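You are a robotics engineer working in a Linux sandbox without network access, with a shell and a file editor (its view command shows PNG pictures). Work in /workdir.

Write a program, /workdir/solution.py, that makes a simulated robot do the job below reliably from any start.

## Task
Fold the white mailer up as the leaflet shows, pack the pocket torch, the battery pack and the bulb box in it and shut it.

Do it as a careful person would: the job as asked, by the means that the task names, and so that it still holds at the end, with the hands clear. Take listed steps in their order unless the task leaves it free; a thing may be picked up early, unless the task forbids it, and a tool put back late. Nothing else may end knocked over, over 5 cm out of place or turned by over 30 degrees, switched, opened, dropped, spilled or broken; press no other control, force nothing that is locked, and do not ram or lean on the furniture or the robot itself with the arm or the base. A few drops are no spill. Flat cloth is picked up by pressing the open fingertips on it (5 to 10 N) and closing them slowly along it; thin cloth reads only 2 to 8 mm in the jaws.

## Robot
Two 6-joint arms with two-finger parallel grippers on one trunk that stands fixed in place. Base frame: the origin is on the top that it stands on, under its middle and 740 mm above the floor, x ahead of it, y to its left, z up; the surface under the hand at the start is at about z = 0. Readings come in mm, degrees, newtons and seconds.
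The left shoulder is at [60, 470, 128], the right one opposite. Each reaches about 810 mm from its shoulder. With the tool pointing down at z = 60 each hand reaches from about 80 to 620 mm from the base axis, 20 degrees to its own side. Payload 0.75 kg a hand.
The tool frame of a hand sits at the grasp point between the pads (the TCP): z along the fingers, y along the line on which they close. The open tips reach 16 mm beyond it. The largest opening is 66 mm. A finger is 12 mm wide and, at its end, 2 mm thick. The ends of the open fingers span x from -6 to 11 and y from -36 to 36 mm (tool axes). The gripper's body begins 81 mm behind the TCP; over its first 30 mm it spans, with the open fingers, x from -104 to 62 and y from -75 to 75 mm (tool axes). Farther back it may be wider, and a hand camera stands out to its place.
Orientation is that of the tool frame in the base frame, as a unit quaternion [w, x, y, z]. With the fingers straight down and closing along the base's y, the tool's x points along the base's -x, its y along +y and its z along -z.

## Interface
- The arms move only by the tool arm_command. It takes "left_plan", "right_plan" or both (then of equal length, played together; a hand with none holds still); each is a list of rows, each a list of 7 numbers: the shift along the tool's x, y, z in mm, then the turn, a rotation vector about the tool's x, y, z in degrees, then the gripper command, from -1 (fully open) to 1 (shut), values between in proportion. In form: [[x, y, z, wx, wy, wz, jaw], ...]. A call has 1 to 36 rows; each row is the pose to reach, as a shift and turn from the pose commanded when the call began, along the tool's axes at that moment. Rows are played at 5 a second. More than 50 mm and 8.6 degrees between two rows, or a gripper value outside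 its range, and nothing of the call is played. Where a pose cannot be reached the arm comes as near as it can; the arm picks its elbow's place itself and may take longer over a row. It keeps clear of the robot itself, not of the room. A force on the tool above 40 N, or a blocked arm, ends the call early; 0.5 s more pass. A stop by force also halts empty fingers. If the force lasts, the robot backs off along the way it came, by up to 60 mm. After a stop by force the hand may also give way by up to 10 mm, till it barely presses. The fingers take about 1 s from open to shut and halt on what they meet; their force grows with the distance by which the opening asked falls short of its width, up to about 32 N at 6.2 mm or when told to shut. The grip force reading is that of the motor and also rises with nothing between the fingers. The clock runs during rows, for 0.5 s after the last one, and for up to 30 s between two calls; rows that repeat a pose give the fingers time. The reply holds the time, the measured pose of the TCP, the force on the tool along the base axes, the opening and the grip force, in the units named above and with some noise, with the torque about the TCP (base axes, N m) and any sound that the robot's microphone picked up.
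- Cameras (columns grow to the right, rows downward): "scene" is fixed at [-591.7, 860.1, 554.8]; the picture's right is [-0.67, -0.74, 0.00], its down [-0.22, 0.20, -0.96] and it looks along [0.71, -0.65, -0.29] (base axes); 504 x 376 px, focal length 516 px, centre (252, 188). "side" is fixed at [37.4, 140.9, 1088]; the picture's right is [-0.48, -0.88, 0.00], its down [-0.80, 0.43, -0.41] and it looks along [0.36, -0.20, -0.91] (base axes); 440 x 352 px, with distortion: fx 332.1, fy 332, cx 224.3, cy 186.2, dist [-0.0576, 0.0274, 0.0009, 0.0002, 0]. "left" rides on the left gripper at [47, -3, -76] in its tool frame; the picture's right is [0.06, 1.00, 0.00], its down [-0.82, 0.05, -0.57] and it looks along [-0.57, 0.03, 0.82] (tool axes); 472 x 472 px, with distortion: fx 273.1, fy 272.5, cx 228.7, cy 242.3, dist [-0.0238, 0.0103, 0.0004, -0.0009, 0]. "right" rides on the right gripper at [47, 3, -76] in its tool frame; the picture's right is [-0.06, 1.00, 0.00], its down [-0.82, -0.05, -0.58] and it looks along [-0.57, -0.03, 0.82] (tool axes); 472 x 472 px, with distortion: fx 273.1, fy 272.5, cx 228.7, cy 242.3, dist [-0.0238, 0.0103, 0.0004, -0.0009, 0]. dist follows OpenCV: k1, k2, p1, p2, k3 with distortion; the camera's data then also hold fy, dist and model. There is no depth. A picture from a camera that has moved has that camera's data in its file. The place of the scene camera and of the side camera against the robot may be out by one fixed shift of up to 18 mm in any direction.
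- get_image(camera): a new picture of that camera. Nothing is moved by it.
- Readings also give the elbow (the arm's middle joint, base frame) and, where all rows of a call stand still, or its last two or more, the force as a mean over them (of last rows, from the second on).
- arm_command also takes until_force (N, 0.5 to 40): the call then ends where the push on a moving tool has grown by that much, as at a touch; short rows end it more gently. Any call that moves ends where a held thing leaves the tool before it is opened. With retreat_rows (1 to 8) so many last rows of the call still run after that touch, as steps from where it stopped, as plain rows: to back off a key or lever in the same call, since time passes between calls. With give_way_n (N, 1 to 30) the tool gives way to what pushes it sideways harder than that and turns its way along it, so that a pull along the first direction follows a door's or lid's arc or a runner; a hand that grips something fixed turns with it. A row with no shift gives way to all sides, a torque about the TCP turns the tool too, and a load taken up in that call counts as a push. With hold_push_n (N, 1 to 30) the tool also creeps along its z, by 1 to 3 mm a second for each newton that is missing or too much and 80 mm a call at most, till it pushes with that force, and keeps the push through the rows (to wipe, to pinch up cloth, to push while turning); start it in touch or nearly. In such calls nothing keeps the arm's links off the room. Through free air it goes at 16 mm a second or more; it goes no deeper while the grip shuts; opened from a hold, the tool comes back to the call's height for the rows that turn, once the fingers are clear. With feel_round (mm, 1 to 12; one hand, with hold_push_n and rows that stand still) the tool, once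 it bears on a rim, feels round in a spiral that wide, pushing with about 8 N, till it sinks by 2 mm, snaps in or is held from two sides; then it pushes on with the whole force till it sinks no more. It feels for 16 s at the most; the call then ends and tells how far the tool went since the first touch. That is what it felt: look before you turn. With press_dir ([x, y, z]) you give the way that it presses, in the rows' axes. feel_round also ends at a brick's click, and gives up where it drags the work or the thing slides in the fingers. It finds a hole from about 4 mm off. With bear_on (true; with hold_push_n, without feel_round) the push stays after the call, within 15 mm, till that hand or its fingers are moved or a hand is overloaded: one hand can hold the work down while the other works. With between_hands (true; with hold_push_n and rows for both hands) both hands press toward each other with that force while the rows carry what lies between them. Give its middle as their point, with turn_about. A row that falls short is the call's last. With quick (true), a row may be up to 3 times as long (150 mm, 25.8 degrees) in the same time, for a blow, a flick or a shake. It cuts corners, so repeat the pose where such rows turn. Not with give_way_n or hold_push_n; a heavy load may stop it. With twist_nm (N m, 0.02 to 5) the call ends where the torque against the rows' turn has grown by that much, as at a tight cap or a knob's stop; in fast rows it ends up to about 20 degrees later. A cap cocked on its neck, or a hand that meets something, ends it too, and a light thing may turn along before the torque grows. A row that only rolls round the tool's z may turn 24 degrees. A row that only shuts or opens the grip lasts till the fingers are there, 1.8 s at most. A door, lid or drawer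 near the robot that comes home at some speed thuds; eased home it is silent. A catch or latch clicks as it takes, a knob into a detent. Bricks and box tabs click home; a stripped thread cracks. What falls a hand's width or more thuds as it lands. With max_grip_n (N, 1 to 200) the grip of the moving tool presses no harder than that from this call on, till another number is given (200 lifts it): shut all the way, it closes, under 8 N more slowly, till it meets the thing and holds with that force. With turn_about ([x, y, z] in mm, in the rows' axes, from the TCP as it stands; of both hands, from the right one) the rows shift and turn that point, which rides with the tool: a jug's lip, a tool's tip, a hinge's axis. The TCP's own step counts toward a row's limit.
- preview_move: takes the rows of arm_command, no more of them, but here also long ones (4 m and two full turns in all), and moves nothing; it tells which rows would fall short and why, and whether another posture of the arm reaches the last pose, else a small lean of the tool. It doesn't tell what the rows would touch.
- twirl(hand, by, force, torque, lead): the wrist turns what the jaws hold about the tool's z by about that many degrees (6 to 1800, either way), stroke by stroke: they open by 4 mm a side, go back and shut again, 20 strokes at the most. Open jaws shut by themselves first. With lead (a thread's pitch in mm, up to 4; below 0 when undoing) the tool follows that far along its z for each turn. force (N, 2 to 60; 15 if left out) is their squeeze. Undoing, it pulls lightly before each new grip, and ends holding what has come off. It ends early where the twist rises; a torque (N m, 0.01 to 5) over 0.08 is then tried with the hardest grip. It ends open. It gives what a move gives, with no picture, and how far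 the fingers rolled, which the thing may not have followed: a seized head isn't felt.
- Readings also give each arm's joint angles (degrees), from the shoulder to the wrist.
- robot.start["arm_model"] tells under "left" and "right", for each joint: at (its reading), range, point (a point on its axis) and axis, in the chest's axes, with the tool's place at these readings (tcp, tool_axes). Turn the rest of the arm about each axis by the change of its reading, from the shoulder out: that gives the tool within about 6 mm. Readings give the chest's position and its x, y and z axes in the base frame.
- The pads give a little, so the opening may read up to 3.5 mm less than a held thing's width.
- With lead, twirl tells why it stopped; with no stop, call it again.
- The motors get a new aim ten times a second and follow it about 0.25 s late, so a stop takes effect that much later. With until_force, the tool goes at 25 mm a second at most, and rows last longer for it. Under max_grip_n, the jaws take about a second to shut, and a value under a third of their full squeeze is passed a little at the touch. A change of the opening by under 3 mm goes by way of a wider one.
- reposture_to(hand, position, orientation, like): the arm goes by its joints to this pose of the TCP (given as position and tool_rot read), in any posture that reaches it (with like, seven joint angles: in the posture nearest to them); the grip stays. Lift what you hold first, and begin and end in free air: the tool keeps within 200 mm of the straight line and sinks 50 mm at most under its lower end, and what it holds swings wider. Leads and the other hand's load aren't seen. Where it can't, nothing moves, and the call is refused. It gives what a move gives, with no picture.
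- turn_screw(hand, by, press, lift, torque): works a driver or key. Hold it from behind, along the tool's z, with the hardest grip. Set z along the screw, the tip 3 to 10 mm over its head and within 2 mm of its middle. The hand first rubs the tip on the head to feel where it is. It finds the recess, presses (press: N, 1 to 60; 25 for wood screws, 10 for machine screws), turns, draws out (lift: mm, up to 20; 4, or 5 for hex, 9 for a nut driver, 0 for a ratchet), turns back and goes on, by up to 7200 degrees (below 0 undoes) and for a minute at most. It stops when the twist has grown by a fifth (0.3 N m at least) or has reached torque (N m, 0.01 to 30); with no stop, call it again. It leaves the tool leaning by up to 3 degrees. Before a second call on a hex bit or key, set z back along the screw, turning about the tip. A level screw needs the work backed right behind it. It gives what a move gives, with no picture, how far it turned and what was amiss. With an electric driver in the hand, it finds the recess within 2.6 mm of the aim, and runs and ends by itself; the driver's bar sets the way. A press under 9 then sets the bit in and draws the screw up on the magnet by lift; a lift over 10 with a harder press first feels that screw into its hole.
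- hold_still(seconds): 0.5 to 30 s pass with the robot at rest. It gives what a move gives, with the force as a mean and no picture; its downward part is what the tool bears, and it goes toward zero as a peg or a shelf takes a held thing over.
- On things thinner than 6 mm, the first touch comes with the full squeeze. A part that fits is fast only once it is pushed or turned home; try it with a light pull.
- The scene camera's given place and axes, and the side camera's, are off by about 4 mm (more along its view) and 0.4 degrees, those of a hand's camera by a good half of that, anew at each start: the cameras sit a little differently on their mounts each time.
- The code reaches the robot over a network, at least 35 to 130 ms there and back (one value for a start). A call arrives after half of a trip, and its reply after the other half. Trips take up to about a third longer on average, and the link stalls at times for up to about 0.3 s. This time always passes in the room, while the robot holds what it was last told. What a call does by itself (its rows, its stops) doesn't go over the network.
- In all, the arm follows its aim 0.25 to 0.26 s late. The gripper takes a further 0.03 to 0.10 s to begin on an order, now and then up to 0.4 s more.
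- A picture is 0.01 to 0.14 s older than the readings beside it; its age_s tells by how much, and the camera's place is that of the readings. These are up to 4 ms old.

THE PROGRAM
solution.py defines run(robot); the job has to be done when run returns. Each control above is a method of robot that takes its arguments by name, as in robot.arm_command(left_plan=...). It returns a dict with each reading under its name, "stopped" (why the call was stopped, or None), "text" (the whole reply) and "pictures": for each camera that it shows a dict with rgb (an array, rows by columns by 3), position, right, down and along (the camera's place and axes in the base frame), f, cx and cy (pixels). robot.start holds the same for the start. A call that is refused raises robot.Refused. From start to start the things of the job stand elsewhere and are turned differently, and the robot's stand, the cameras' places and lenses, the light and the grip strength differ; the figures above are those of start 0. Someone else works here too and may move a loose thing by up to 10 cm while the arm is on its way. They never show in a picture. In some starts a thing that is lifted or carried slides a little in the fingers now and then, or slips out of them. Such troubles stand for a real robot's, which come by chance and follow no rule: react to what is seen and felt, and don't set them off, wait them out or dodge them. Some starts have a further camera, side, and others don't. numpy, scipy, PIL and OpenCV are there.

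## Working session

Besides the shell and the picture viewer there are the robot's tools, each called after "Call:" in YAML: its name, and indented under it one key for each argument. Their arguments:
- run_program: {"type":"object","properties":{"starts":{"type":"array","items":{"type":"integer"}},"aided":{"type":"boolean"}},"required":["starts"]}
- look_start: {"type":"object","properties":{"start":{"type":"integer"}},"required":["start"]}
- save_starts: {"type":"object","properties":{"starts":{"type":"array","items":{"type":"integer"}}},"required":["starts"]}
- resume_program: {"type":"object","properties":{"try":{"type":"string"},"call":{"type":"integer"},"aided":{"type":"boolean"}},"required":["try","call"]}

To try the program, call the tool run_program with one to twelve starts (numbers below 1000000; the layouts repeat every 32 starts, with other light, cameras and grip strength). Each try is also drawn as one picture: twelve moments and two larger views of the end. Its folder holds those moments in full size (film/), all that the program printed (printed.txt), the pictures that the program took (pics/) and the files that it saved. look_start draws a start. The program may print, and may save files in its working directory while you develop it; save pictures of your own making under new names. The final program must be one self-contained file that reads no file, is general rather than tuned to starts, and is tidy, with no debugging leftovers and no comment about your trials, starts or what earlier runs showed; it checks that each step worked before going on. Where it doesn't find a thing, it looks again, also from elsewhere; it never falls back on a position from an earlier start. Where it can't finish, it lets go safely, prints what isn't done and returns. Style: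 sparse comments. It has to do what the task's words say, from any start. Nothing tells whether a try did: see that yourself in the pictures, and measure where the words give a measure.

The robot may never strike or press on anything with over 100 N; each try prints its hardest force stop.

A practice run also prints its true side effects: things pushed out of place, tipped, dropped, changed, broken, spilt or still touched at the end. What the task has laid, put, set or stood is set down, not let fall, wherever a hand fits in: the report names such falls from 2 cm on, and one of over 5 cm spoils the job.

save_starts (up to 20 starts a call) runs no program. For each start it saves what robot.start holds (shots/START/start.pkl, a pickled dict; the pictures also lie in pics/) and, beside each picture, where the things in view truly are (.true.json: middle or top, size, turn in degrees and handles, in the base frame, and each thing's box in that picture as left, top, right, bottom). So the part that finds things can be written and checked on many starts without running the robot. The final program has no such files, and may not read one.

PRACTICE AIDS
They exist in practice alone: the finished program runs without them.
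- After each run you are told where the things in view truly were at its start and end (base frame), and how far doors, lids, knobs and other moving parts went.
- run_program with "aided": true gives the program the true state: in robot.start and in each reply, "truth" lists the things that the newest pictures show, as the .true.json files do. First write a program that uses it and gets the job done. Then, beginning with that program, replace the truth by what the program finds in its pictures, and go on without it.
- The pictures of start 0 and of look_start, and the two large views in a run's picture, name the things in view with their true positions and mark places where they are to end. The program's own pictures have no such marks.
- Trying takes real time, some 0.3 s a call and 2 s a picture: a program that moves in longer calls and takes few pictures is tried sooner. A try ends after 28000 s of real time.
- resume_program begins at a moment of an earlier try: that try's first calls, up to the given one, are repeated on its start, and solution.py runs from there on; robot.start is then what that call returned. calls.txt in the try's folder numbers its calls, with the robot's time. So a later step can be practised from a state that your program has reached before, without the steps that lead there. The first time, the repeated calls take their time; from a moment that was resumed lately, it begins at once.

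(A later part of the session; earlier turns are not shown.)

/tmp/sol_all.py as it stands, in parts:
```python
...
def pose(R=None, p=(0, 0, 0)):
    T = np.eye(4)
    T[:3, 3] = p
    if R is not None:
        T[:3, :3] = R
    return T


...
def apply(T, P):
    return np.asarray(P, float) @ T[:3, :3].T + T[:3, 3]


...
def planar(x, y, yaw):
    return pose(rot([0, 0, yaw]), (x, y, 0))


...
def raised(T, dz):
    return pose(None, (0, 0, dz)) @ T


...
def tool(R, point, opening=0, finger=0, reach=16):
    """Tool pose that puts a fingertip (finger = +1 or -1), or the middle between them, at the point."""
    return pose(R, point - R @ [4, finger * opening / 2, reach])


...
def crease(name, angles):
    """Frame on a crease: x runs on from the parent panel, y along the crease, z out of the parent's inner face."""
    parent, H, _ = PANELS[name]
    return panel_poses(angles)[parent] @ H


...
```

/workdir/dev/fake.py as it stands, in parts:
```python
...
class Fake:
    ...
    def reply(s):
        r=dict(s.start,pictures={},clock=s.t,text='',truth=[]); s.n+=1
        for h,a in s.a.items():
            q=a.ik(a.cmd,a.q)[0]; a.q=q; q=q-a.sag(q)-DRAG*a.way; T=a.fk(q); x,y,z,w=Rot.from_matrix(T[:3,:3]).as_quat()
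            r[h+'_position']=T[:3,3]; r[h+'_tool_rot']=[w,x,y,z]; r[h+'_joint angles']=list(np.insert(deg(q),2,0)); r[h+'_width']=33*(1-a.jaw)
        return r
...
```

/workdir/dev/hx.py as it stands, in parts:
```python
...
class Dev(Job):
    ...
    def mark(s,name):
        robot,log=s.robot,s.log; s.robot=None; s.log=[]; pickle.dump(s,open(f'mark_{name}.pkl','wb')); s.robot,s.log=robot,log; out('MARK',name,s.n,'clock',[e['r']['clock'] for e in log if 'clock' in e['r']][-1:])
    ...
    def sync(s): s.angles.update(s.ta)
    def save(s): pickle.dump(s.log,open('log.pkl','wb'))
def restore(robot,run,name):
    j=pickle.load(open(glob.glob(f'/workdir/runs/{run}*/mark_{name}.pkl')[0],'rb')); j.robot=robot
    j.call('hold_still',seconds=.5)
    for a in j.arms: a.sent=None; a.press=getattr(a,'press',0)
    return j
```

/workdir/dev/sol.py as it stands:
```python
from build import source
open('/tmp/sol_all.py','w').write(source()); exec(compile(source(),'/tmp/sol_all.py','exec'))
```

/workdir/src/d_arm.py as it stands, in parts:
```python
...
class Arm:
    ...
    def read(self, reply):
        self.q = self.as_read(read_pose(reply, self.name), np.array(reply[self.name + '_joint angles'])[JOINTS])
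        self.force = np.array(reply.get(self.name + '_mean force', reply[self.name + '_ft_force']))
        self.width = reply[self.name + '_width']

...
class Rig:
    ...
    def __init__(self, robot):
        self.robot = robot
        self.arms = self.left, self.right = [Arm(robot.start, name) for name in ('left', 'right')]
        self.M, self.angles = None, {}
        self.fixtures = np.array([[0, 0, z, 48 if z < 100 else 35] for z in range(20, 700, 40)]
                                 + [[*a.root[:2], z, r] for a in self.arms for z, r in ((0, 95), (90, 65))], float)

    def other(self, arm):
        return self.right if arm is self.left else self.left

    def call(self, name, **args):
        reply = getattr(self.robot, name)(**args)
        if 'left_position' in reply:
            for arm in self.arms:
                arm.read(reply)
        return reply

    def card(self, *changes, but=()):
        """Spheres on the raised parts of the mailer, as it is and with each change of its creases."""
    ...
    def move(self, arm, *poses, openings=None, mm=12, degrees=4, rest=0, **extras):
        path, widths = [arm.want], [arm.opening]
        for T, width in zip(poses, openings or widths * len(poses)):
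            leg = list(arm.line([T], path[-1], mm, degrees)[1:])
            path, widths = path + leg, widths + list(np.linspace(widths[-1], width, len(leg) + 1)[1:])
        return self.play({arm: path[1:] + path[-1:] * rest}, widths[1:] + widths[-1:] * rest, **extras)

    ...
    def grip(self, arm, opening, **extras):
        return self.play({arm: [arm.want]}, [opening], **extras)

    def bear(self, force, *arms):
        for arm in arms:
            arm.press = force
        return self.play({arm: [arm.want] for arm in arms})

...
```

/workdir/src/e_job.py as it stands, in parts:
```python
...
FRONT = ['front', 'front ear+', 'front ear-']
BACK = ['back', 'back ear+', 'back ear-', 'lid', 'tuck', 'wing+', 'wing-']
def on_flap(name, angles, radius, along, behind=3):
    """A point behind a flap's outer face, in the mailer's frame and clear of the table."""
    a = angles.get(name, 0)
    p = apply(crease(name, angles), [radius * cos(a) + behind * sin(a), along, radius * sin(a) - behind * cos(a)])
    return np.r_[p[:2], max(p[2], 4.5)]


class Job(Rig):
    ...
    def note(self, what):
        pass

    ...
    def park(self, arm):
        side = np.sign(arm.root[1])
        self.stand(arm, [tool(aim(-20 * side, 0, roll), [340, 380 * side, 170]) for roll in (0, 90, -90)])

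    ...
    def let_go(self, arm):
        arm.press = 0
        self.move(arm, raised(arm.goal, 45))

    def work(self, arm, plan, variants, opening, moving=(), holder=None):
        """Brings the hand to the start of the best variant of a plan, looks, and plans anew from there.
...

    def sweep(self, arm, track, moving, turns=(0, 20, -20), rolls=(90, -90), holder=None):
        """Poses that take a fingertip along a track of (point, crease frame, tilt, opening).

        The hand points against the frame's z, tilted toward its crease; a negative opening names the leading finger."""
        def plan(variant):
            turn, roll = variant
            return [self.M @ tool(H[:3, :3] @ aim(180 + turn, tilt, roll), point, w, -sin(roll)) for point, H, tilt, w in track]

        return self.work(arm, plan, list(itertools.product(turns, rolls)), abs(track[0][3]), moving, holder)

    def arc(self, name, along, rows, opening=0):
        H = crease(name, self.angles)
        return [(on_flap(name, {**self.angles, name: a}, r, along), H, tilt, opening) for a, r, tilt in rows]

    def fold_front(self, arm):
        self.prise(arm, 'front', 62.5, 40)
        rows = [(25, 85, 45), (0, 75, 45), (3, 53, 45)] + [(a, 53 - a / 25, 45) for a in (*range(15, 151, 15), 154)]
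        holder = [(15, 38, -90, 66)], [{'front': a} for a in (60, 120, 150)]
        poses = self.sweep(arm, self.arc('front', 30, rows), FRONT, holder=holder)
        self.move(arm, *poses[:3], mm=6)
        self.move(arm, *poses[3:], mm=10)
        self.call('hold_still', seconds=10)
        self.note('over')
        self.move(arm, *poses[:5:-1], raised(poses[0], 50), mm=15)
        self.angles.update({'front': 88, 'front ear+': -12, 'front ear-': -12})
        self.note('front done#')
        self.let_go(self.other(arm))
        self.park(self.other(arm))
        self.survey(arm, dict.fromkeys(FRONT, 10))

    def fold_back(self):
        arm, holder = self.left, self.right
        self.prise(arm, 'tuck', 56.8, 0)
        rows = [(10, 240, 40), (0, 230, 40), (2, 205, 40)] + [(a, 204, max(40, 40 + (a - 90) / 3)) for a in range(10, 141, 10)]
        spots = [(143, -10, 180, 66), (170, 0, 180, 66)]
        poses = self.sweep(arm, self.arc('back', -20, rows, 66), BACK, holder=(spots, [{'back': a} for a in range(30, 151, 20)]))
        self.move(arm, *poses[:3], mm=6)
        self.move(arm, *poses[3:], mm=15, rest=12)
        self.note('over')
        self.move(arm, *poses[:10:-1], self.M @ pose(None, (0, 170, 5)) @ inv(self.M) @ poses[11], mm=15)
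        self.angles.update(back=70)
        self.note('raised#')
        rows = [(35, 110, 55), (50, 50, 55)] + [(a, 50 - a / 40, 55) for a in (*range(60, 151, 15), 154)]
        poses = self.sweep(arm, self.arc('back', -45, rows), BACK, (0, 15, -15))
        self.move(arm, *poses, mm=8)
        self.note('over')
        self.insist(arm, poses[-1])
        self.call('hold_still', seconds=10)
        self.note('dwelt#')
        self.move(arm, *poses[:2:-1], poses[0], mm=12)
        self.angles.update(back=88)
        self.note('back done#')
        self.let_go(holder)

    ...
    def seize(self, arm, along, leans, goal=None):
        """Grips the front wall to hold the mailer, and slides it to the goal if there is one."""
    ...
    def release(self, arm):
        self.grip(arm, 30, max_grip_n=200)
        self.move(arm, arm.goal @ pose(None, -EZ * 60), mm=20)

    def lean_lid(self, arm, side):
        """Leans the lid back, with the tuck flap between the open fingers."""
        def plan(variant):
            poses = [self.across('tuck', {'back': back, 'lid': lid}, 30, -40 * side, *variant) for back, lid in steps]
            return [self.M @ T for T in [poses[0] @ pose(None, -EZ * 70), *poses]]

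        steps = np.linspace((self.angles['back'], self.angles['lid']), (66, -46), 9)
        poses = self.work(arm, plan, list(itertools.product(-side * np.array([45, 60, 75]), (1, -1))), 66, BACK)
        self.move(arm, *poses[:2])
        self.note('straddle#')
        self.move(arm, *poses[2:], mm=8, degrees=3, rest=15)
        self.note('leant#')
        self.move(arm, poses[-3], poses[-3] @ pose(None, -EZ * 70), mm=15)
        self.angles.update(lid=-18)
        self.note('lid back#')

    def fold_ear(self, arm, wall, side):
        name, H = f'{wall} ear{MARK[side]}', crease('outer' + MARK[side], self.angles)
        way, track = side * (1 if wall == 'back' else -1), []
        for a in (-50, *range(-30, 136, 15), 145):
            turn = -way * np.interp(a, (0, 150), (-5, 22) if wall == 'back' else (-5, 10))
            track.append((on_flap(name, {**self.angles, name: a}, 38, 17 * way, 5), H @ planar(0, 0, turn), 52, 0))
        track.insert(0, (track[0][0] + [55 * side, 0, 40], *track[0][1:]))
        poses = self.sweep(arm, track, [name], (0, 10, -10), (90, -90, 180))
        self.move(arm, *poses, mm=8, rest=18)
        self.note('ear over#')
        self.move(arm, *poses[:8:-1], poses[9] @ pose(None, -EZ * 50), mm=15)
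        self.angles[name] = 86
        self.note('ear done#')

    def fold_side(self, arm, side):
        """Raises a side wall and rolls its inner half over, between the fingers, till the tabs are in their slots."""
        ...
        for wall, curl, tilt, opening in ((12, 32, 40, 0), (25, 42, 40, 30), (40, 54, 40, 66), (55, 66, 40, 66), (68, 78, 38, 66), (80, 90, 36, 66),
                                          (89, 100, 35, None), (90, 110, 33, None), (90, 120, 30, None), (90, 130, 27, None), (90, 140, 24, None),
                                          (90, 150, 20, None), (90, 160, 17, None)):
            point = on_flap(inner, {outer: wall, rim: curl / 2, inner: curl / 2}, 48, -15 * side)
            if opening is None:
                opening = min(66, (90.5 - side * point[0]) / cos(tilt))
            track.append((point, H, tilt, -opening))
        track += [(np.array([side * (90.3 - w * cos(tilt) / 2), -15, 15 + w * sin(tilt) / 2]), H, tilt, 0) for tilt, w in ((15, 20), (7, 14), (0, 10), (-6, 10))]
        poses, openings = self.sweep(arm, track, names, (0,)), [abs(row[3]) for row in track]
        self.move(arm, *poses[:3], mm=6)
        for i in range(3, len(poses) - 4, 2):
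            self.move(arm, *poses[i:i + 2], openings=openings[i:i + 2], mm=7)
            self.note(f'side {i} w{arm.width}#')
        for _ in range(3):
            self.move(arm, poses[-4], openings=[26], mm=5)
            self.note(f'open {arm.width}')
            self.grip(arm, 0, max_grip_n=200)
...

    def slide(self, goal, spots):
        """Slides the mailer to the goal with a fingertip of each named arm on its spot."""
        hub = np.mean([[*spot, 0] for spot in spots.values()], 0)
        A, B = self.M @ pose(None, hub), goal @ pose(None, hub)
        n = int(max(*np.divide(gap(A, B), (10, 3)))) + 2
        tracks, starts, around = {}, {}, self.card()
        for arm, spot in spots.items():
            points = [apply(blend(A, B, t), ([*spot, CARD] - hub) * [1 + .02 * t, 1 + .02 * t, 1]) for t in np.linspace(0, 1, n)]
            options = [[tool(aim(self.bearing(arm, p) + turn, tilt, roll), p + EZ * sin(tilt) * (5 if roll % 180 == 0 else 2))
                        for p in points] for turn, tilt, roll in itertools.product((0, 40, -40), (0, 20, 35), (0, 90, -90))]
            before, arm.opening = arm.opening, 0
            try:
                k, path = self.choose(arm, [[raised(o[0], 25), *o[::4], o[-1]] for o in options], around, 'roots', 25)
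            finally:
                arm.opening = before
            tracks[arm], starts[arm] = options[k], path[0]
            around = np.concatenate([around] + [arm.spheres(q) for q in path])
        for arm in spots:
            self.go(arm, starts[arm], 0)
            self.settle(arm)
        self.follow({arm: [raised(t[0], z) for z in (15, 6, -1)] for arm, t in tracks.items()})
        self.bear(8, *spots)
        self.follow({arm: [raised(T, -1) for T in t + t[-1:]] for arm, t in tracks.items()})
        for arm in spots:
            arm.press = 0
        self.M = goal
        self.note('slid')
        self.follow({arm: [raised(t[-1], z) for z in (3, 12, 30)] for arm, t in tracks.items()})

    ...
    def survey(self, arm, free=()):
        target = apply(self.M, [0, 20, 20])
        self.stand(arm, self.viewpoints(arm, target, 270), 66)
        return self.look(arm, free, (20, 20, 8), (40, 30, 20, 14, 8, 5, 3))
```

View /workdir/pics/a.png

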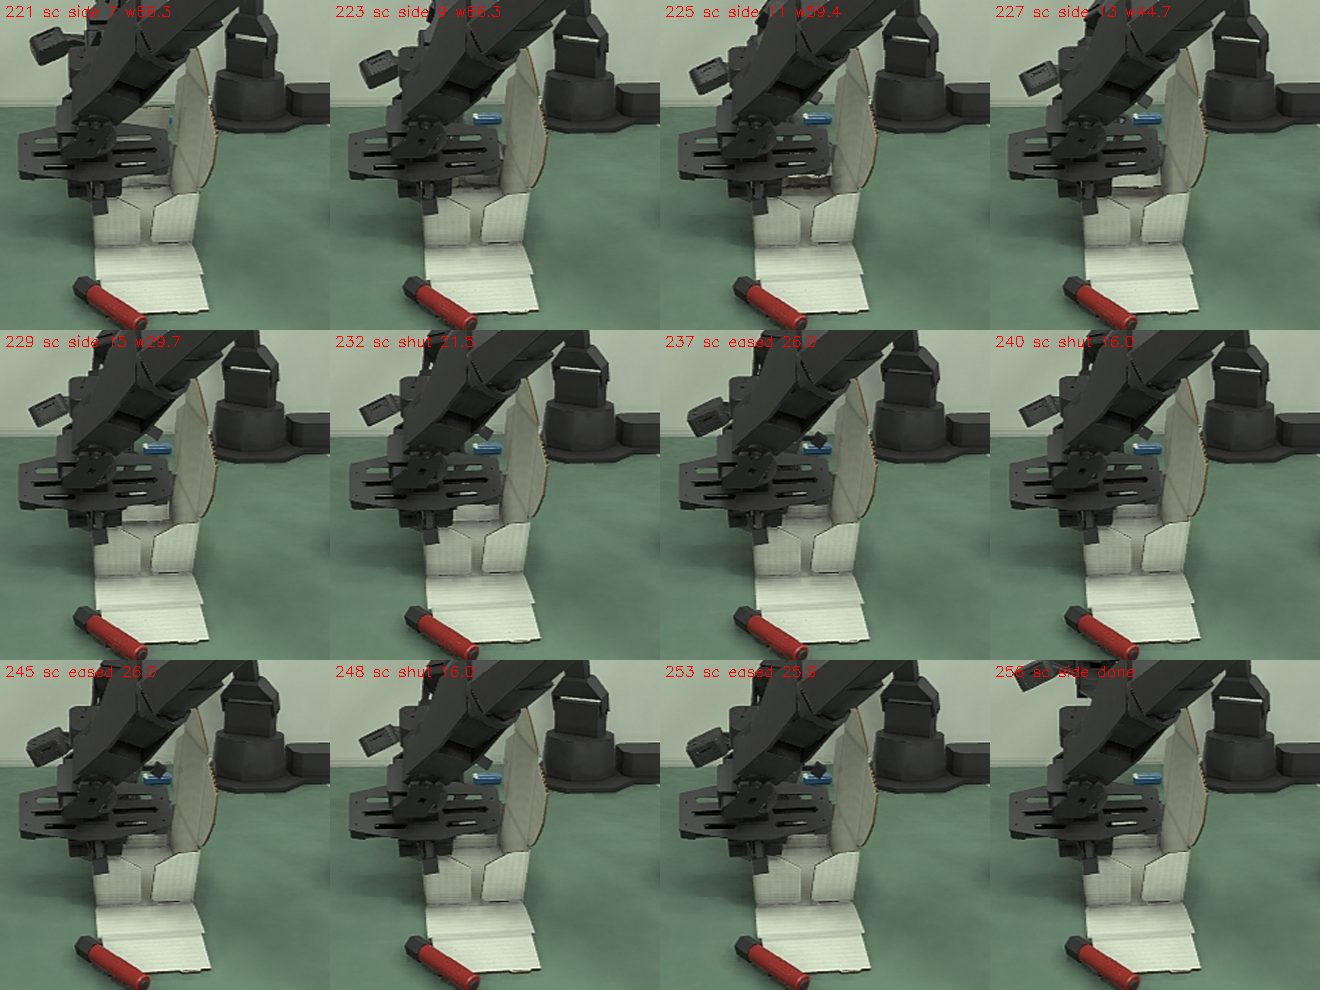

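```bash
cd /workdir; python3 - <<'EOF'
p='src/d_arm.py'; s=open(p).read()
s=s.replace("""            for arm in self.arms:
                arm.read(reply)
        return reply
""","""            for arm in self.arms:
                arm.read(reply)
        self.clicks += ''.join(re.findall('heard:.*', reply.get('text', ''))).count('click')
        return reply
""")
s=s.replace("self.M, self.angles = None, {}","self.M, self.angles, self.clicks = None, {}, 0")
open(p,'w').write(s)
p='dev/hx.py'; s=open(p).read()
s=s.replace("j.robot=robot\n","j.robot=robot; j.clicks=0\n")
open(p,'w').write(s)
p='src/e_job.py'; s=open(p).read()
a=s.index("    def sweep(self"); b=s.index("    def arc(self")
s=s[:a]+'''    def sweep(self, arm, track, moving, turns=(0,), rolls=(90, -90), leans=(0,), holder=None):
        """Poses that take a fingertip along a track of (point, crease frame, tilt, opening).

        The hand points against the frame's z, tilted toward its crease; a negative opening names the leading finger."""
        def plan(variant):
            turn, roll, lean = variant
            return [self.M @ tool(H[:3, :3] @ aim(180 + turn, tilt, roll) @ rot(EY * lean * sin(roll)), point, w, -sin(roll))
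                    for point, H, tilt, w in track]

        return self.work(arm, plan, list(itertools.product(turns, rolls, leans)), abs(track[0][3]), moving, holder)

    def wedge(self, name, bent, radius, along, tilt):
        """A row of a track that squeezes a flap toward its parent, with a fingertip behind each."""
        angles = {**self.angles, **bent}
        H, point = crease(name, angles), on_flap(name, angles, radius, along)
        return point, H, tilt, -max(0, (apply(inv(H), point)[2] + 2.5) / sin(tilt))

'''+s[b:]
s=s.replace("self.arc('front', 30, rows), FRONT, holder","self.arc('front', 30, rows), FRONT, (0, 20, -20), holder")
s=s.replace("rows, 66), BACK, holder","rows, 66), BACK, (0, 20, -20), holder")
a=s.index("        poses, openings = self.sweep(arm, track, names, (0,))"); b=s.index("    def slide")
s=s[:a]+'''        poses, openings = self.sweep(arm, track, names), [abs(row[3]) for row in track]
        self.move(arm, *poses[:3], mm=6)
        self.move(arm, *poses[3:-4], openings=openings[3:-4], mm=7)
        self.note('rolled')
        self.clicks = 0
        for _ in range(4):
            self.move(arm, poses[-4], openings=[26], mm=5)
            self.grip(arm, 0, max_grip_n=200)
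            self.move(arm, *poses[-3:], mm=3, degrees=2.5)
            self.note(f'turn {arm.width}')
            self.grip(arm, 26)
            if self.clicks >= 2:
                break
        self.move(arm, poses[-2], raised(poses[-2], 90), mm=15)
        self.angles.update({**dict.fromkeys(names, 90), 'back ear' + MARK[side]: 90, 'front ear' + MARK[side]: 90})
        self.note('side done#')

    def fold_wing(self, arm, side):
        """Folds a wing onto the lid between the fingers."""
        name = 'wing' + MARK[side]
        track = [self.wedge(name, {name: a}, 44, 53 * side, min(120, 180 - a / 2)) for a in (-15, -15, *range(0, 161, 20))]
        track[0] = (track[0][0] + track[0][1][:3, :3] @ [45, 0, -25], *track[0][1:])
        poses, openings = self.sweep(arm, track, [name], leans=side * np.array([15, 30, 42])), [abs(row[3]) for row in track]
        for i in range(1, len(poses), 2):
            self.move(arm, *poses[i:i + 2], openings=openings[i:i + 2], mm=7)
            self.note(f'wing {i} w{arm.width}#')
        self.call('hold_still', seconds=5)
        self.move(arm, *poses[-2:5:-1], openings=openings[-2:5:-1], mm=15)
        self.move(arm, poses[6] @ pose(None, -EZ * 60), mm=15)
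        self.angles[name] = 95
        self.note('wing done#')

    def shut(self, arm, side):
        """Bends the tuck flap between the fingers, steers it in behind the front wall and presses the lid down."""
        steps = [(0, -35, 110), (0, 0, 110), (0, 20, 112), (3, 40, 116), (8, 65, 120), (14, 90, 124), (20, 112, 124),
                 *[(lid, 112, 124) for lid in (30, 40, 50, 58, 66)]]
        track = [self.wedge('tuck', {'lid': lid, 'tuck': tuck}, 35, 0, tilt) for lid, tuck, tilt in steps]
        for lid, tilt in ((67, 126), (74, 138), (82, 150), (90, 165), (93, 168)):
            angles = {**self.angles, 'lid': lid}
            track.append((on_flap('lid', angles, 67, 0, 2.5), crease('tuck', angles), tilt, 62))
        poses = self.sweep(arm, track, ['lid', 'tuck', 'wing+', 'wing-'], leans=-side * np.array([0, 15, 30, 45]))
        openings = [abs(row[3]) for row in track]
        for i in range(1, len(poses)):
            self.move(arm, poses[i], openings=[openings[i]], mm=7, degrees=3)
            self.note(f'shut {i} w{arm.width}#')
            if i == 6:
                self.release(self.other(arm))
        self.bear(10, arm)
        self.note('pressed#')
        self.let_go(arm)
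        self.angles.update({'lid': 90, 'tuck': 90})
        self.note('shut done#')

'''+s[b:]
a=s.index("    def lean_lid"); b=s.index("    def fold_ear")
s=s[:a]+s[b:]
s=s.replace("        self.move(arm, arm.goal @ pose(None, -EZ * 60), mm=20)\n","        self.move(arm, arm.goal @ pose(None, -EZ * 60), arm.goal @ pose(None, -EZ * 90), mm=20)\n")
open(p,'w').write(s)
EOF
cat > dev/x2.py <<'EOF'
from hx import *
def run(robot):
    j=restore(robot,'019','placed'); L,R=j.arms
    try:
        j.turn(planar(225,-110,0)); j.park(L); j.survey(R)
        j.fold_front(R); j.park(R); j.mark('front')
        j.fold_back(); j.park(L); j.sync(); j.survey(R,{'back':10,'lid':15}); j.mark('back')
        j.seize(R,0,(0,-15,15,-30),planar(290,-90,90)); j.release(R); j.survey(R,{'back':10,'lid':15,'front':10}); j.mark('turned')
        j.seize(R,-45,(-30,-45))
        j.fold_ear(L,'back',1); j.fold_ear(L,'front',1)
        j.release(R); j.park(R); j.seize(L,45,(30,45))
        j.fold_ear(R,'back',-1); j.fold_ear(R,'front',-1)
        j.sync(); j.fold_side(R,-1); j.release(L); j.park(L); j.seize(R,-40,(-30,-45))
        j.fold_side(L,1); j.park(L); j.release(R); 
        j.seize(R,-40,(-30,-45),planar(320,0,90)); j.release(R); j.park(R); j.sync(); j.survey(R); j.mark('sides')
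        j.seize(R,-40,(-30,-45)); j.fold_wing(L,1); j.park(L); j.release(R); j.park(R)
        j.seize(L,40,(30,45)); j.fold_wing(R,-1); j.sync()
        j.shut(R,-1); j.park(L); j.park(R); j.survey(R)
    finally: j.save()
EOF
cd dev; TOP=2 WHY=20 python3 fk.py x2 2 'side ,wing ,look,shut,ear,seized,prised,lid,stra,lean,turn,open,eased' 2>&1| tail -n +20 | grep -v '^  File\|^    [a-z~ ]*[~^]'
```

```text
125 carried: r(0,-52,42) e(0,0,0) F(-3,0,-1)
      11 fast 0 room 41 q5 85 clear -3 at 0/3 sph11 -3 vs (-54,36,216) q(49,3,98,23,85,18)
      11 fast 0 room 13 q5 87 clear -3 at 1/3 sph11 -3 vs (-54,36,216) q(49,3,98,-157,-87,-162)
MARK turned 132 clock [154.00000000000006]
132 work (-30, -1) cost 3:
139 work (0, -90, 0) cost 17:
146 work (-10, -90, 0) cost 14:
157 work (45, -1) cost 2:
163 work (0, 90, 0) cost 17:
171 work (10, 90, 0) cost 14:
      0 fast 5 room 47 q5 45 clear 4 at 18/31 sph2 4 vs (-84,-30,60) q(36,2,126,3,50,32)
      1 fast 5 room 27 q5 45 clear -21 at 16/31 sph4 -21 vs (-132,60,132) q(37,1,127,3,50,-148)
178 work 1 cost 27:
      0 fast 7 room 36 q5 35 clear 7 at 16/28 sph5 7 vs (-120,54,126) q(1,-1,140,53,53,-39)
      0 the right hand cannot reach [ 309. -186.   81.] q(1,-1,141,-127,-54,143)
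188 work (0, 90, 0) cost 23:
195 rolled: r(-76,-15,17) e(0,0,0) F(-3,0,-1)
216 work (-30, -1) cost 2:
      1 fast 6 room 20 q5 55 clear 4 at 18/31 sph0 4 vs (84,-30,60) q(56,23,95,0,59,49)
      0 fast 6 room 21 q5 55 clear -21 at 16/31 sph4 -21 vs (132,60,132) q(57,23,96,0,59,-130)
222 work -1 cost 29:
      1 fast 10 room 22 q5 30 clear 7 at 16/28 sph5 7 vs (120,54,126) q(37,9,128,62,34,-20)
      0 the left hand cannot reach [301.  -5.  32.] q(37,7,129,-115,-34,-15)
231 work (0, -90, 0) cost 23:
238 rolled: l(76,-15,17) e(0,0,0) F(-1,0,-3)
259 work (-30, -1) cost 0:
266 carried: r(-40,-52,42) e(0,0,0) F(-3,0,-1)
      11 fast 0 room 13 q5 92 clear -4 at 0/3 sph11 -4 vs (-54,36,216) q(53,21,73,-157,-92,-157)
      11 fast 0 room 35 q5 91 clear -4 at 0/3 sph11 -4 vs (-54,36,216) q(53,21,73,23,91,23)
MARK sides 273 clock [394.20000000000084]
273 work (-30, 1) cost 3:
280 work (0, 90, np.int64(15)) cost 5:
301 work (45, 1) cost 4:
307 work (0, -90, np.int64(-15)) cost 5:
324 work (0, -90, np.int64(30)) cost 3:
364 pressed: r(0,-43,59) e(0,0,0) F(-3,0,-1)
time 485 cpu 5
```

```bash
cd /workdir; cat solution.py; cat dev/x2.py; wc -l src/*.py; ls runs | tail -5
```

```text
import sys; sys.path.insert(0,'/workdir/dev'); sys.dont_write_bytecode=True
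from x2 import run
from hx import *
def run(robot):
    j=restore(robot,'019','placed'); L,R=j.arms
    try:
        j.turn(planar(225,-110,0)); j.park(L); j.survey(R)
        j.fold_front(R); j.park(R); j.mark('front')
        j.fold_back(); j.park(L); j.sync(); j.survey(R,{'back':10,'lid':15}); j.mark('back')
        j.seize(R,0,(0,-15,15,-30),planar(290,-90,90)); j.release(R); j.survey(R,{'back':10,'lid':15,'front':10}); j.mark('turned')
        j.seize(R,-45,(-30,-45))
        j.fold_ear(L,'back',1); j.fold_ear(L,'front',1)
        j.release(R); j.park(R); j.seize(L,45,(30,45))
        j.fold_ear(R,'back',-1); j.fold_ear(R,'front',-1)
        j.sync(); j.fold_side(R,-1); j.release(L); j.park(L); j.seize(R,-40,(-30,-45))
        j.fold_side(L,1); j.park(L); j.release(R); 
        j.seize(R,-40,(-30,-45),planar(320,0,90)); j.release(R); j.park(R); j.sync(); j.survey(R); j.mark('sides')
        j.seize(R,-40,(-30,-45)); j.fold_wing(L,1); j.park(L); j.release(R); j.park(R)
        j.seize(L,40,(30,45)); j.fold_wing(R,-1); j.sync()
        j.shut(R,-1); j.park(L); j.park(R); j.survey(R)
    finally: j.save()
  137 src/a_geo.py
  109 src/b_model.py
  106 src/c_see.py
  307 src/d_arm.py
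  382 src/e_job.py
 1041 total
028_start2
029_start2
030_start2
031_start2
032_start2
```

```bash
cd /workdir; cat src/a_geo.py src/b_model.py src/c_see.py
```

```text
"""Folds the white mailer, packs the torch, the battery pack and the bulb box, and shuts it."""
import itertools
import re

import cv2
import numpy as np
from scipy.ndimage import gaussian_filter, map_coordinates
from scipy.optimize import least_squares
from scipy.spatial.distance import cdist
from scipy.spatial.transform import Rotation

rad, deg, norm = np.radians, np.degrees, np.linalg.norm
EX, EY, EZ = np.eye(3)


class Trouble(Exception):
    pass


# ---------------------------------------------------------------- geometry

def sin(a):
    return np.sin(rad(a))


def cos(a):
    return np.cos(rad(a))


def wrap(a):
    return (a + 180) % 360 - 180


def unit(v):
    return np.asarray(v, float) / norm(v)


def rot(v):
    return cv2.Rodrigues(rad(np.asarray(v, float)))[0]


def rotvec(R):
    return deg(Rotation.from_matrix(R).as_rotvec())


def pose(R=None, p=(0, 0, 0)):
    T = np.eye(4)
    T[:3, 3] = p
    if R is not None:
        T[:3, :3] = R
    return T


def inv(T):
    return pose(T[:3, :3].T, -T[:3, :3].T @ T[:3, 3])


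def apply(T, P):
    return np.asarray(P, float) @ T[:3, :3].T + T[:3, 3]


def about(point, turn):
    R = rot(turn)
    return pose(R, point - R @ point)


def planar(x, y, yaw):
    return pose(rot([0, 0, yaw]), (x, y, 0))


def yaw_of(T):
    return deg(np.arctan2(T[1, 0], T[0, 0]))


def raised(T, dz):
    return pose(None, (0, 0, dz)) @ T


def blend(A, B, t):
    return pose(A[:3, :3] @ rot(t * rotvec(A[:3, :3].T @ B[:3, :3])), A[:3, 3] + t * (B[:3, 3] - A[:3, 3]))


def delta(A, B):
    return np.r_[B[:3, 3] - A[:3, 3], rotvec(B[:3, :3] @ A[:3, :3].T)]


def nudge(T, d):
    return pose(rot(d[3:]) @ T[:3, :3], T[:3, 3] + d[:3])


def gap(A, B):
    d = delta(A, B)
    return norm(d[:3]), norm(d[3:])


def axes(z, y):
    z = unit(z)
    y = unit(y - z * np.dot(y, z))
    return np.stack([np.cross(y, z), y, z], 1)


def aim(azimuth, tilt, roll=0):
    """Tool pointing down, tilted toward the azimuth, closing across it at roll 0."""
    return rot([0, 0, azimuth]) @ rot([0, 180 - tilt, 0]) @ rot([0, 0, roll])


def tool(R, point, opening=0, finger=0, reach=16):
    """Tool pose that puts a fingertip (finger = +1 or -1), or the middle between them, at the point."""
    return pose(R, point - R @ [4, finger * opening / 2, reach])


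def read_pose(reply, hand):
    w, x, y, z = reply[hand + '_tool_rot']
    return pose(Rotation.from_quat([x, y, z, w]).as_matrix(), reply[hand + '_position'])


def camera_pose(cam):
    U, _, V = np.linalg.svd(np.stack([cam['right'], cam['down'], cam['along']], 1))
    return pose(U @ V, cam['position'])


def project(cam, P):
    z = np.maximum(P[..., 2], 1e-3)
    x, y = P[..., 0] / z, P[..., 1] / z
    k = cam.get('dist', np.zeros(5))
    r2 = np.minimum(x * x + y * y, 3)
    g = 1 + k[0] * r2 + k[1] * r2 ** 2 + k[4] * r2 ** 3
    u = x * g + 2 * k[2] * x * y + k[3] * (r2 + 2 * x * x)
    v = y * g + k[2] * (r2 + 2 * y * y) + 2 * k[3] * x * y
    return np.stack([cam['f'] * u + cam['cx'], cam.get('fy', cam['f']) * v + cam['cy']], -1)


def sample(image, uv, order=1, outside=None):
    mode = dict(mode='nearest') if outside is None else dict(mode='constant', cval=outside)
    return map_coordinates(image, [uv[..., 1], uv[..., 0]], order=order, **mode)


# ---------------------------------------------------------------- the mailer
# Its frame: origin under the middle of the floor, y toward the lid; '+' and '-' are the ends along x.

CARD = 3.0


def mirrored(points):
    return [(-x, y) for x, y in points[::-1]]


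def arc(x, y, r, a0, a1, n):
    return [(x + r * cos(a), y + r * sin(a)) for a in np.linspace(a0, a1, n)]


def make_panels():
    """name: (parent, a point of the crease, the way out across it, outline)"""
    corner = [(72, 217.2), *arc(50, 252, 22, 0, 90, 5)]
    panels = {
        'floor': (None, (0, 0), (1, 0), [(-88.3, -52.5), (88.3, -52.5), (88.3, 52.5), (-88.3, 52.5)]),
        'front': ('floor', (0, -52.5), (0, -1),
                  [(-85, -115), *arc(0, -115, 11, 180, 0, 7), (85, -115), (85, -52.5), (-85, -52.5)]),
        'back': ('floor', (0, 52.5), (0, 1), [(-85, 52.5), (85, 52.5), (85, 115.5), (-85, 115.5)]),
        'lid': ('back', (0, 115.5), (0, 1), [(-77, 115.5), (77, 115.5), (77, 217.2), (-77, 217.2)]),
        'tuck': ('lid', (0, 217.2), (0, 1), corner + mirrored(corner))}
    ear = [(85, 56.3), (130, 56.3), (133, 59.5), (133, 97.3), (109, 111), (85, 113.2)]
    wing = [(77, 118.4), (86, 119.5), (97, 124.4), (109, 133.8), (120, 145.8), (130.8, 161), (130.8, 191), (77, 210.5)]
    ends = {
        'back ear': ('back', (85, 52.5), ear),
        'front ear': ('front', (85, -52.5), [(x, -y) for x, y in ear[::-1]]),
        'wing': ('lid', (77, 115.5), wing),
        'outer': ('floor', (88.3, 0), [(88.3, -53.2), (151.2, -53.2), (151.2, 53.2), (88.3, 53.2)]),
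        'rim': ('outer', (151.2, 0), [(151.2, -49), (158.3, -49), (158.3, 49), (151.2, 49)]),
        'inner': ('rim', (158.3, 0), [(158.3, -49), (219, -46.3), (219, 46.3), (158.3, 49)])}
    for s, mark in ((1, '+'), (-1, '-')):
        for name, (parent, (x, y), outline) in ends.items():
            parent += mark if parent in ends else ''
            panels[name + mark] = (parent, (s * x, y), (s, 0), outline if s > 0 else mirrored(outline))
    return {name: (parent, pose(axes(EZ, np.cross(EZ, [*way, 0])), (*point, CARD / 2)), np.array(outline, float))
            for name, (parent, point, way, outline) in panels.items()}


PANELS = make_panels()
SLOTS = [np.array([(-2.3, -11.5), (-2.3, 11.5), (2.3, 11.5), (2.3, -11.5)]) + (x, y)
         for x in (-81.7, 81.7) for y in (-27.6, 27.6)]
MARK = {1: '+', -1: '-'}


def panel_poses(angles):
    poses = {}
    for name, (parent, H, _) in PANELS.items():
        poses[name] = poses[parent] @ about(H[:3, 3], -angles.get(name, 0) * H[:3, 1]) if parent else np.eye(4)
    return poses


def crease(name, angles):
    """Frame on a crease: x runs on from the parent panel, y along the crease, z out of the parent's inner face."""
    parent, H, _ = PANELS[name]
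    return panel_poses(angles)[parent] @ H


def inside(outline, xy):
    a, b = outline, np.roll(outline, -1, 0)
    x, y = xy[:, :1], xy[:, 1:2]
    with np.errstate(all='ignore'):
        cross = a[:, 0] + (y - a[:, 1]) * (b[:, 0] - a[:, 0]) / (b[:, 1] - a[:, 1])
        return (((a[:, 1] > y) != (b[:, 1] > y)) & (x < cross)).sum(1) % 2 == 1


def cut_edges():
    """Points along the cut edges: panel number, place and outward normal."""
    rows = []
    for k, (name, (_, _, outline)) in enumerate(PANELS.items()):
        for ring in [outline] + (SLOTS if name == 'floor' else []):
            for a, b in zip(ring, np.roll(ring, -1, 0)):
                t, n = unit(b - a), max(1, int(norm(b - a) / 4))
                rows += [(k, *(a + (b - a) * (i + .5) / n), CARD / 2, t[1], -t[0], 0) for i in range(n)]
    rows = np.array(rows)
    probe = rows[:, 1:3] + rows[:, 4:6] / 2
    joined = np.any([inside(p[2], probe) for p in PANELS.values()], 0) & ~np.any([inside(s, probe) for s in SLOTS], 0)
    return rows[~joined, 0].astype(int), rows[~joined, 1:4], rows[~joined, 4:]


def surface_grid():
    grid = np.mgrid[-216:217:12, -112:275:12].reshape(2, -1).T.astype(float)
    rows = np.array([(k, x, y, CARD / 2) for k, p in enumerate(PANELS.values()) for x, y in grid[inside(p[2], grid)]])
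    return np.r_[rows[:, 0].astype(int), EDGE_PANEL[::2]], np.r_[rows[:, 1:], EDGE_AT[::2]]


EDGE_PANEL, EDGE_AT, EDGE_OUT = cut_edges()
GRID_PANEL, GRID_AT = surface_grid()


def folded(angles, panel, points, w=1):
    T = np.array(list(panel_poses(angles).values()))[panel]
    return np.einsum('nij,nj->ni', T[:, :3, :3], points) + w * T[:, :3, 3]


def hidden(angles, eye, points, panel):
    """Which points lie behind another panel as seen from the eye."""
    out = np.zeros(len(points), bool)
    for k, (name, T) in enumerate(panel_poses(angles).items()):
        e, p = apply(inv(T), eye) - EZ * CARD / 2, apply(inv(T), points) - EZ * CARD / 2
        with np.errstate(all='ignore'):
            t = (e[2] - np.sign(e[2]) * CARD / 2) / (e[2] - p[:, 2])
        near = (panel != k) & (t > 0) & ((1 - t) * norm(p - e, axis=1) > 1)
        out[near] |= inside(PANELS[name][2], (e + (p[near] - e) * t[near, None])[:, :2])
    return out


# ---------------------------------------------------------------- pictures

FINGER_OUTLINE = np.array([[19.8, 14.8, -29.7], [9, .25, 16.2], [-.7, -.35, 15.3], [-20.1, 6.05, -24.2]])


class View:
    """A picture with the camera's pose in the base frame."""

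    def __init__(self, cam, C):
        self.cam, self.C = cam, C
        rgb = cam['rgb'].astype(np.float32)
        self.red = gaussian_filter(rgb[..., 0], .7)
        soft = cv2.GaussianBlur(rgb, (0, 0), 1)
        dark = ((soft.max(2) < 95) & (soft[..., 1] < 1.17 * soft[..., 0] + 4)).astype(np.uint8)
        block = np.ones((11, 11), np.uint8)
        self.robot = cv2.dilate(cv2.morphologyEx(dark, cv2.MORPH_OPEN, block), block)

    def edges(self, C, angles, reach):
        """Seeks the step from the white face to what is beside it, across each cut edge in sight."""
        up = folded(angles, EDGE_PANEL, np.tile(EZ, (len(EDGE_AT), 1)), 0)
        facing = ((C[:3, 3] - folded(angles, EDGE_PANEL, EDGE_AT)) * up).sum(1)
        local = EDGE_AT + np.sign(facing)[:, None] * EZ * CARD / 2
        P, out = folded(angles, EDGE_PANEL, local), folded(angles, EDGE_PANEL, EDGE_OUT, 0)
        Pc = apply(inv(C), P)
        uv = project(self.cam, Pc)
        t = project(self.cam, apply(inv(C), P + np.cross(up, out) / 2)) - uv
        n = t[:, ::-1] * [1, -1] / (norm(t, axis=1)[:, None] + 1e-9)
        n *= np.sign(((project(self.cam, apply(inv(C), P + out / 2)) - uv) * n).sum(1))[:, None]
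        ok = (Pc[:, 2] > 20) & (np.abs(facing) > .15 * norm(Pc, axis=1)) & (sample(self.robot, uv, 0, 1) == 0)
        ok[ok] = ~hidden(angles, C[:3, 3], P[ok], EDGE_PANEL[ok])
        uv, n = uv[ok], n[ok]
        s = np.arange(-reach - 1, reach + 1.01, .5)
        line = uv[:, None] + n[:, None] * s[:, None]
        profile, s = sample(self.red, line), s[2:-2]
        step = (profile[:, :-4] - profile[:, 4:]) * (sample(self.robot, line, 0, 1)[:, 2:-2] == 0)
        j = ((np.minimum(step, 60) + .2 * step) * (1 - .5 * (s / reach) ** 2)).argmax(1).clip(1, len(s) - 2)
        a, b, c = (step[np.arange(len(j)), j + k] for k in (-1, 0, 1))
        offset = s[j] + .5 * np.clip((a - c) / (2 * (a - 2 * b + c) - 1e-6), -1, 1)
        return EDGE_PANEL[ok], local[ok], n, (uv * n).sum(1) + offset, (b > 22) & (a > 0) & (c > 0)


class Fit:
    """Fits the mailer's place, the free creases (name: spread in degrees) and small camera errors to views."""

    def __init__(self, views, M, angles, free=(), slide=(8, 8, 3), camera=(.8, .25), reaches=(16, 10, 6, 4, 3)):
        free = dict(free)
        spread = np.r_[slide, list(free.values()), np.tile(np.repeat(camera, 3), len(views))]
        x, k = np.zeros(len(spread)), 3 + len(free)

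        def state(x):
            v = x * spread
            place = M @ planar(*v[:3])
            bent = {**angles, **{name: angles.get(name, 0) + d for name, d in zip(free, v[3:])}}
            return place, bent, [nudge(inv(place) @ w.C, d) for w, d in zip(views, v[k:].reshape(-1, 6))]

        def errors(x):
            _, bent, cams = state(x)
            return np.concatenate([(project(w.cam, apply(inv(C), folded(bent, panel, P))) * n).sum(1) - target
                                   for w, C, (panel, P, n, target, _) in zip(views, cams, found)])

        for reach in reaches:
            _, bent, cams = state(x)
            found = [w.edges(C, bent, reach) for w, C in zip(views, cams)]
            clear = np.concatenate([f[4] for f in found])
            for _ in range(3):
                r = errors(x)
                J = np.stack([(errors(x + 1e-3 * e) - r) * 1e3 for e in np.eye(len(x))], 1)
                weight = clear / (1 + (5 * r / reach) ** 2) * (2 / reach) ** 2
                A = J.T @ (J * weight[:, None]) + np.eye(len(x))
                x = x - np.linalg.solve(A, J.T @ (weight * r) + x)
        self.M, self.angles, self.cameras = state(x)
        self.covariance = np.linalg.inv(A) * np.outer(spread, spread)
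        self.doubt = dict(zip(free, np.sqrt(np.diag(self.covariance))[3:]))
        matched, panel = clear & (np.abs(errors(x)) < 1.2), np.concatenate([f[0] for f in found])
        self.matched, self.share = matched.sum(), matched.sum() / max(1, len(matched))
        self.support = {name: (matched[panel == i].sum(), (panel == i).sum()) for i, name in enumerate(PANELS)}


def camera_shift(views, mount):
    """How far a hand's camera sits from its given place, from the outlines of the open fingers."""
    points, ways = [], []
    for side in (-1, 1):
        f = (FINGER_OUTLINE + [0, 33, 0]) * [1, side, 1]
        for k, parts in enumerate((np.linspace(.3, .93, 8), (.3, .5, .7), np.linspace(.07, .9, 8))):
            points += [f[k] + (f[k + 1] - f[k]) * t for t in parts]
            ways += [unit(f[k + 1] - f[k]) * side] * len(parts)
    points, shift = np.array(points), np.zeros(3)
    image = gaussian_filter(np.max([w.cam['rgb'][..., 1] for w in views], 0).astype(np.float32), .7)

    def pixels(P):
        return project(views[0].cam, apply(inv(mount), P))

    for reach in (22, 14, 8, 4, 3):
        uv = pixels(points - shift)
        t = pixels(points + ways - shift) - uv
        n = t[:, ::-1] * [-1, 1] / norm(t, axis=1)[:, None]
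        s = np.arange(-reach - 1, reach + 1.01, .25)
        profile = sample(image, uv[:, None] + n[:, None] * s[:, None])
        step = (profile[:, 8:] - profile[:, :-8]) * np.sign(np.median(profile[:, -1] - profile[:, 0]))
        step *= np.minimum(profile[:, 8:], profile[:, :-8]) < 110
        target, clear = (uv * n).sum(1) + s[4:-4][step.argmax(1)], step.max(1) > 20
        shift = least_squares(lambda d: np.r_[((pixels(points - d) * n).sum(1) - target) * clear, d / 2.5],
                              shift, loss='cauchy', f_scale=reach / 5).x
    return shift
```

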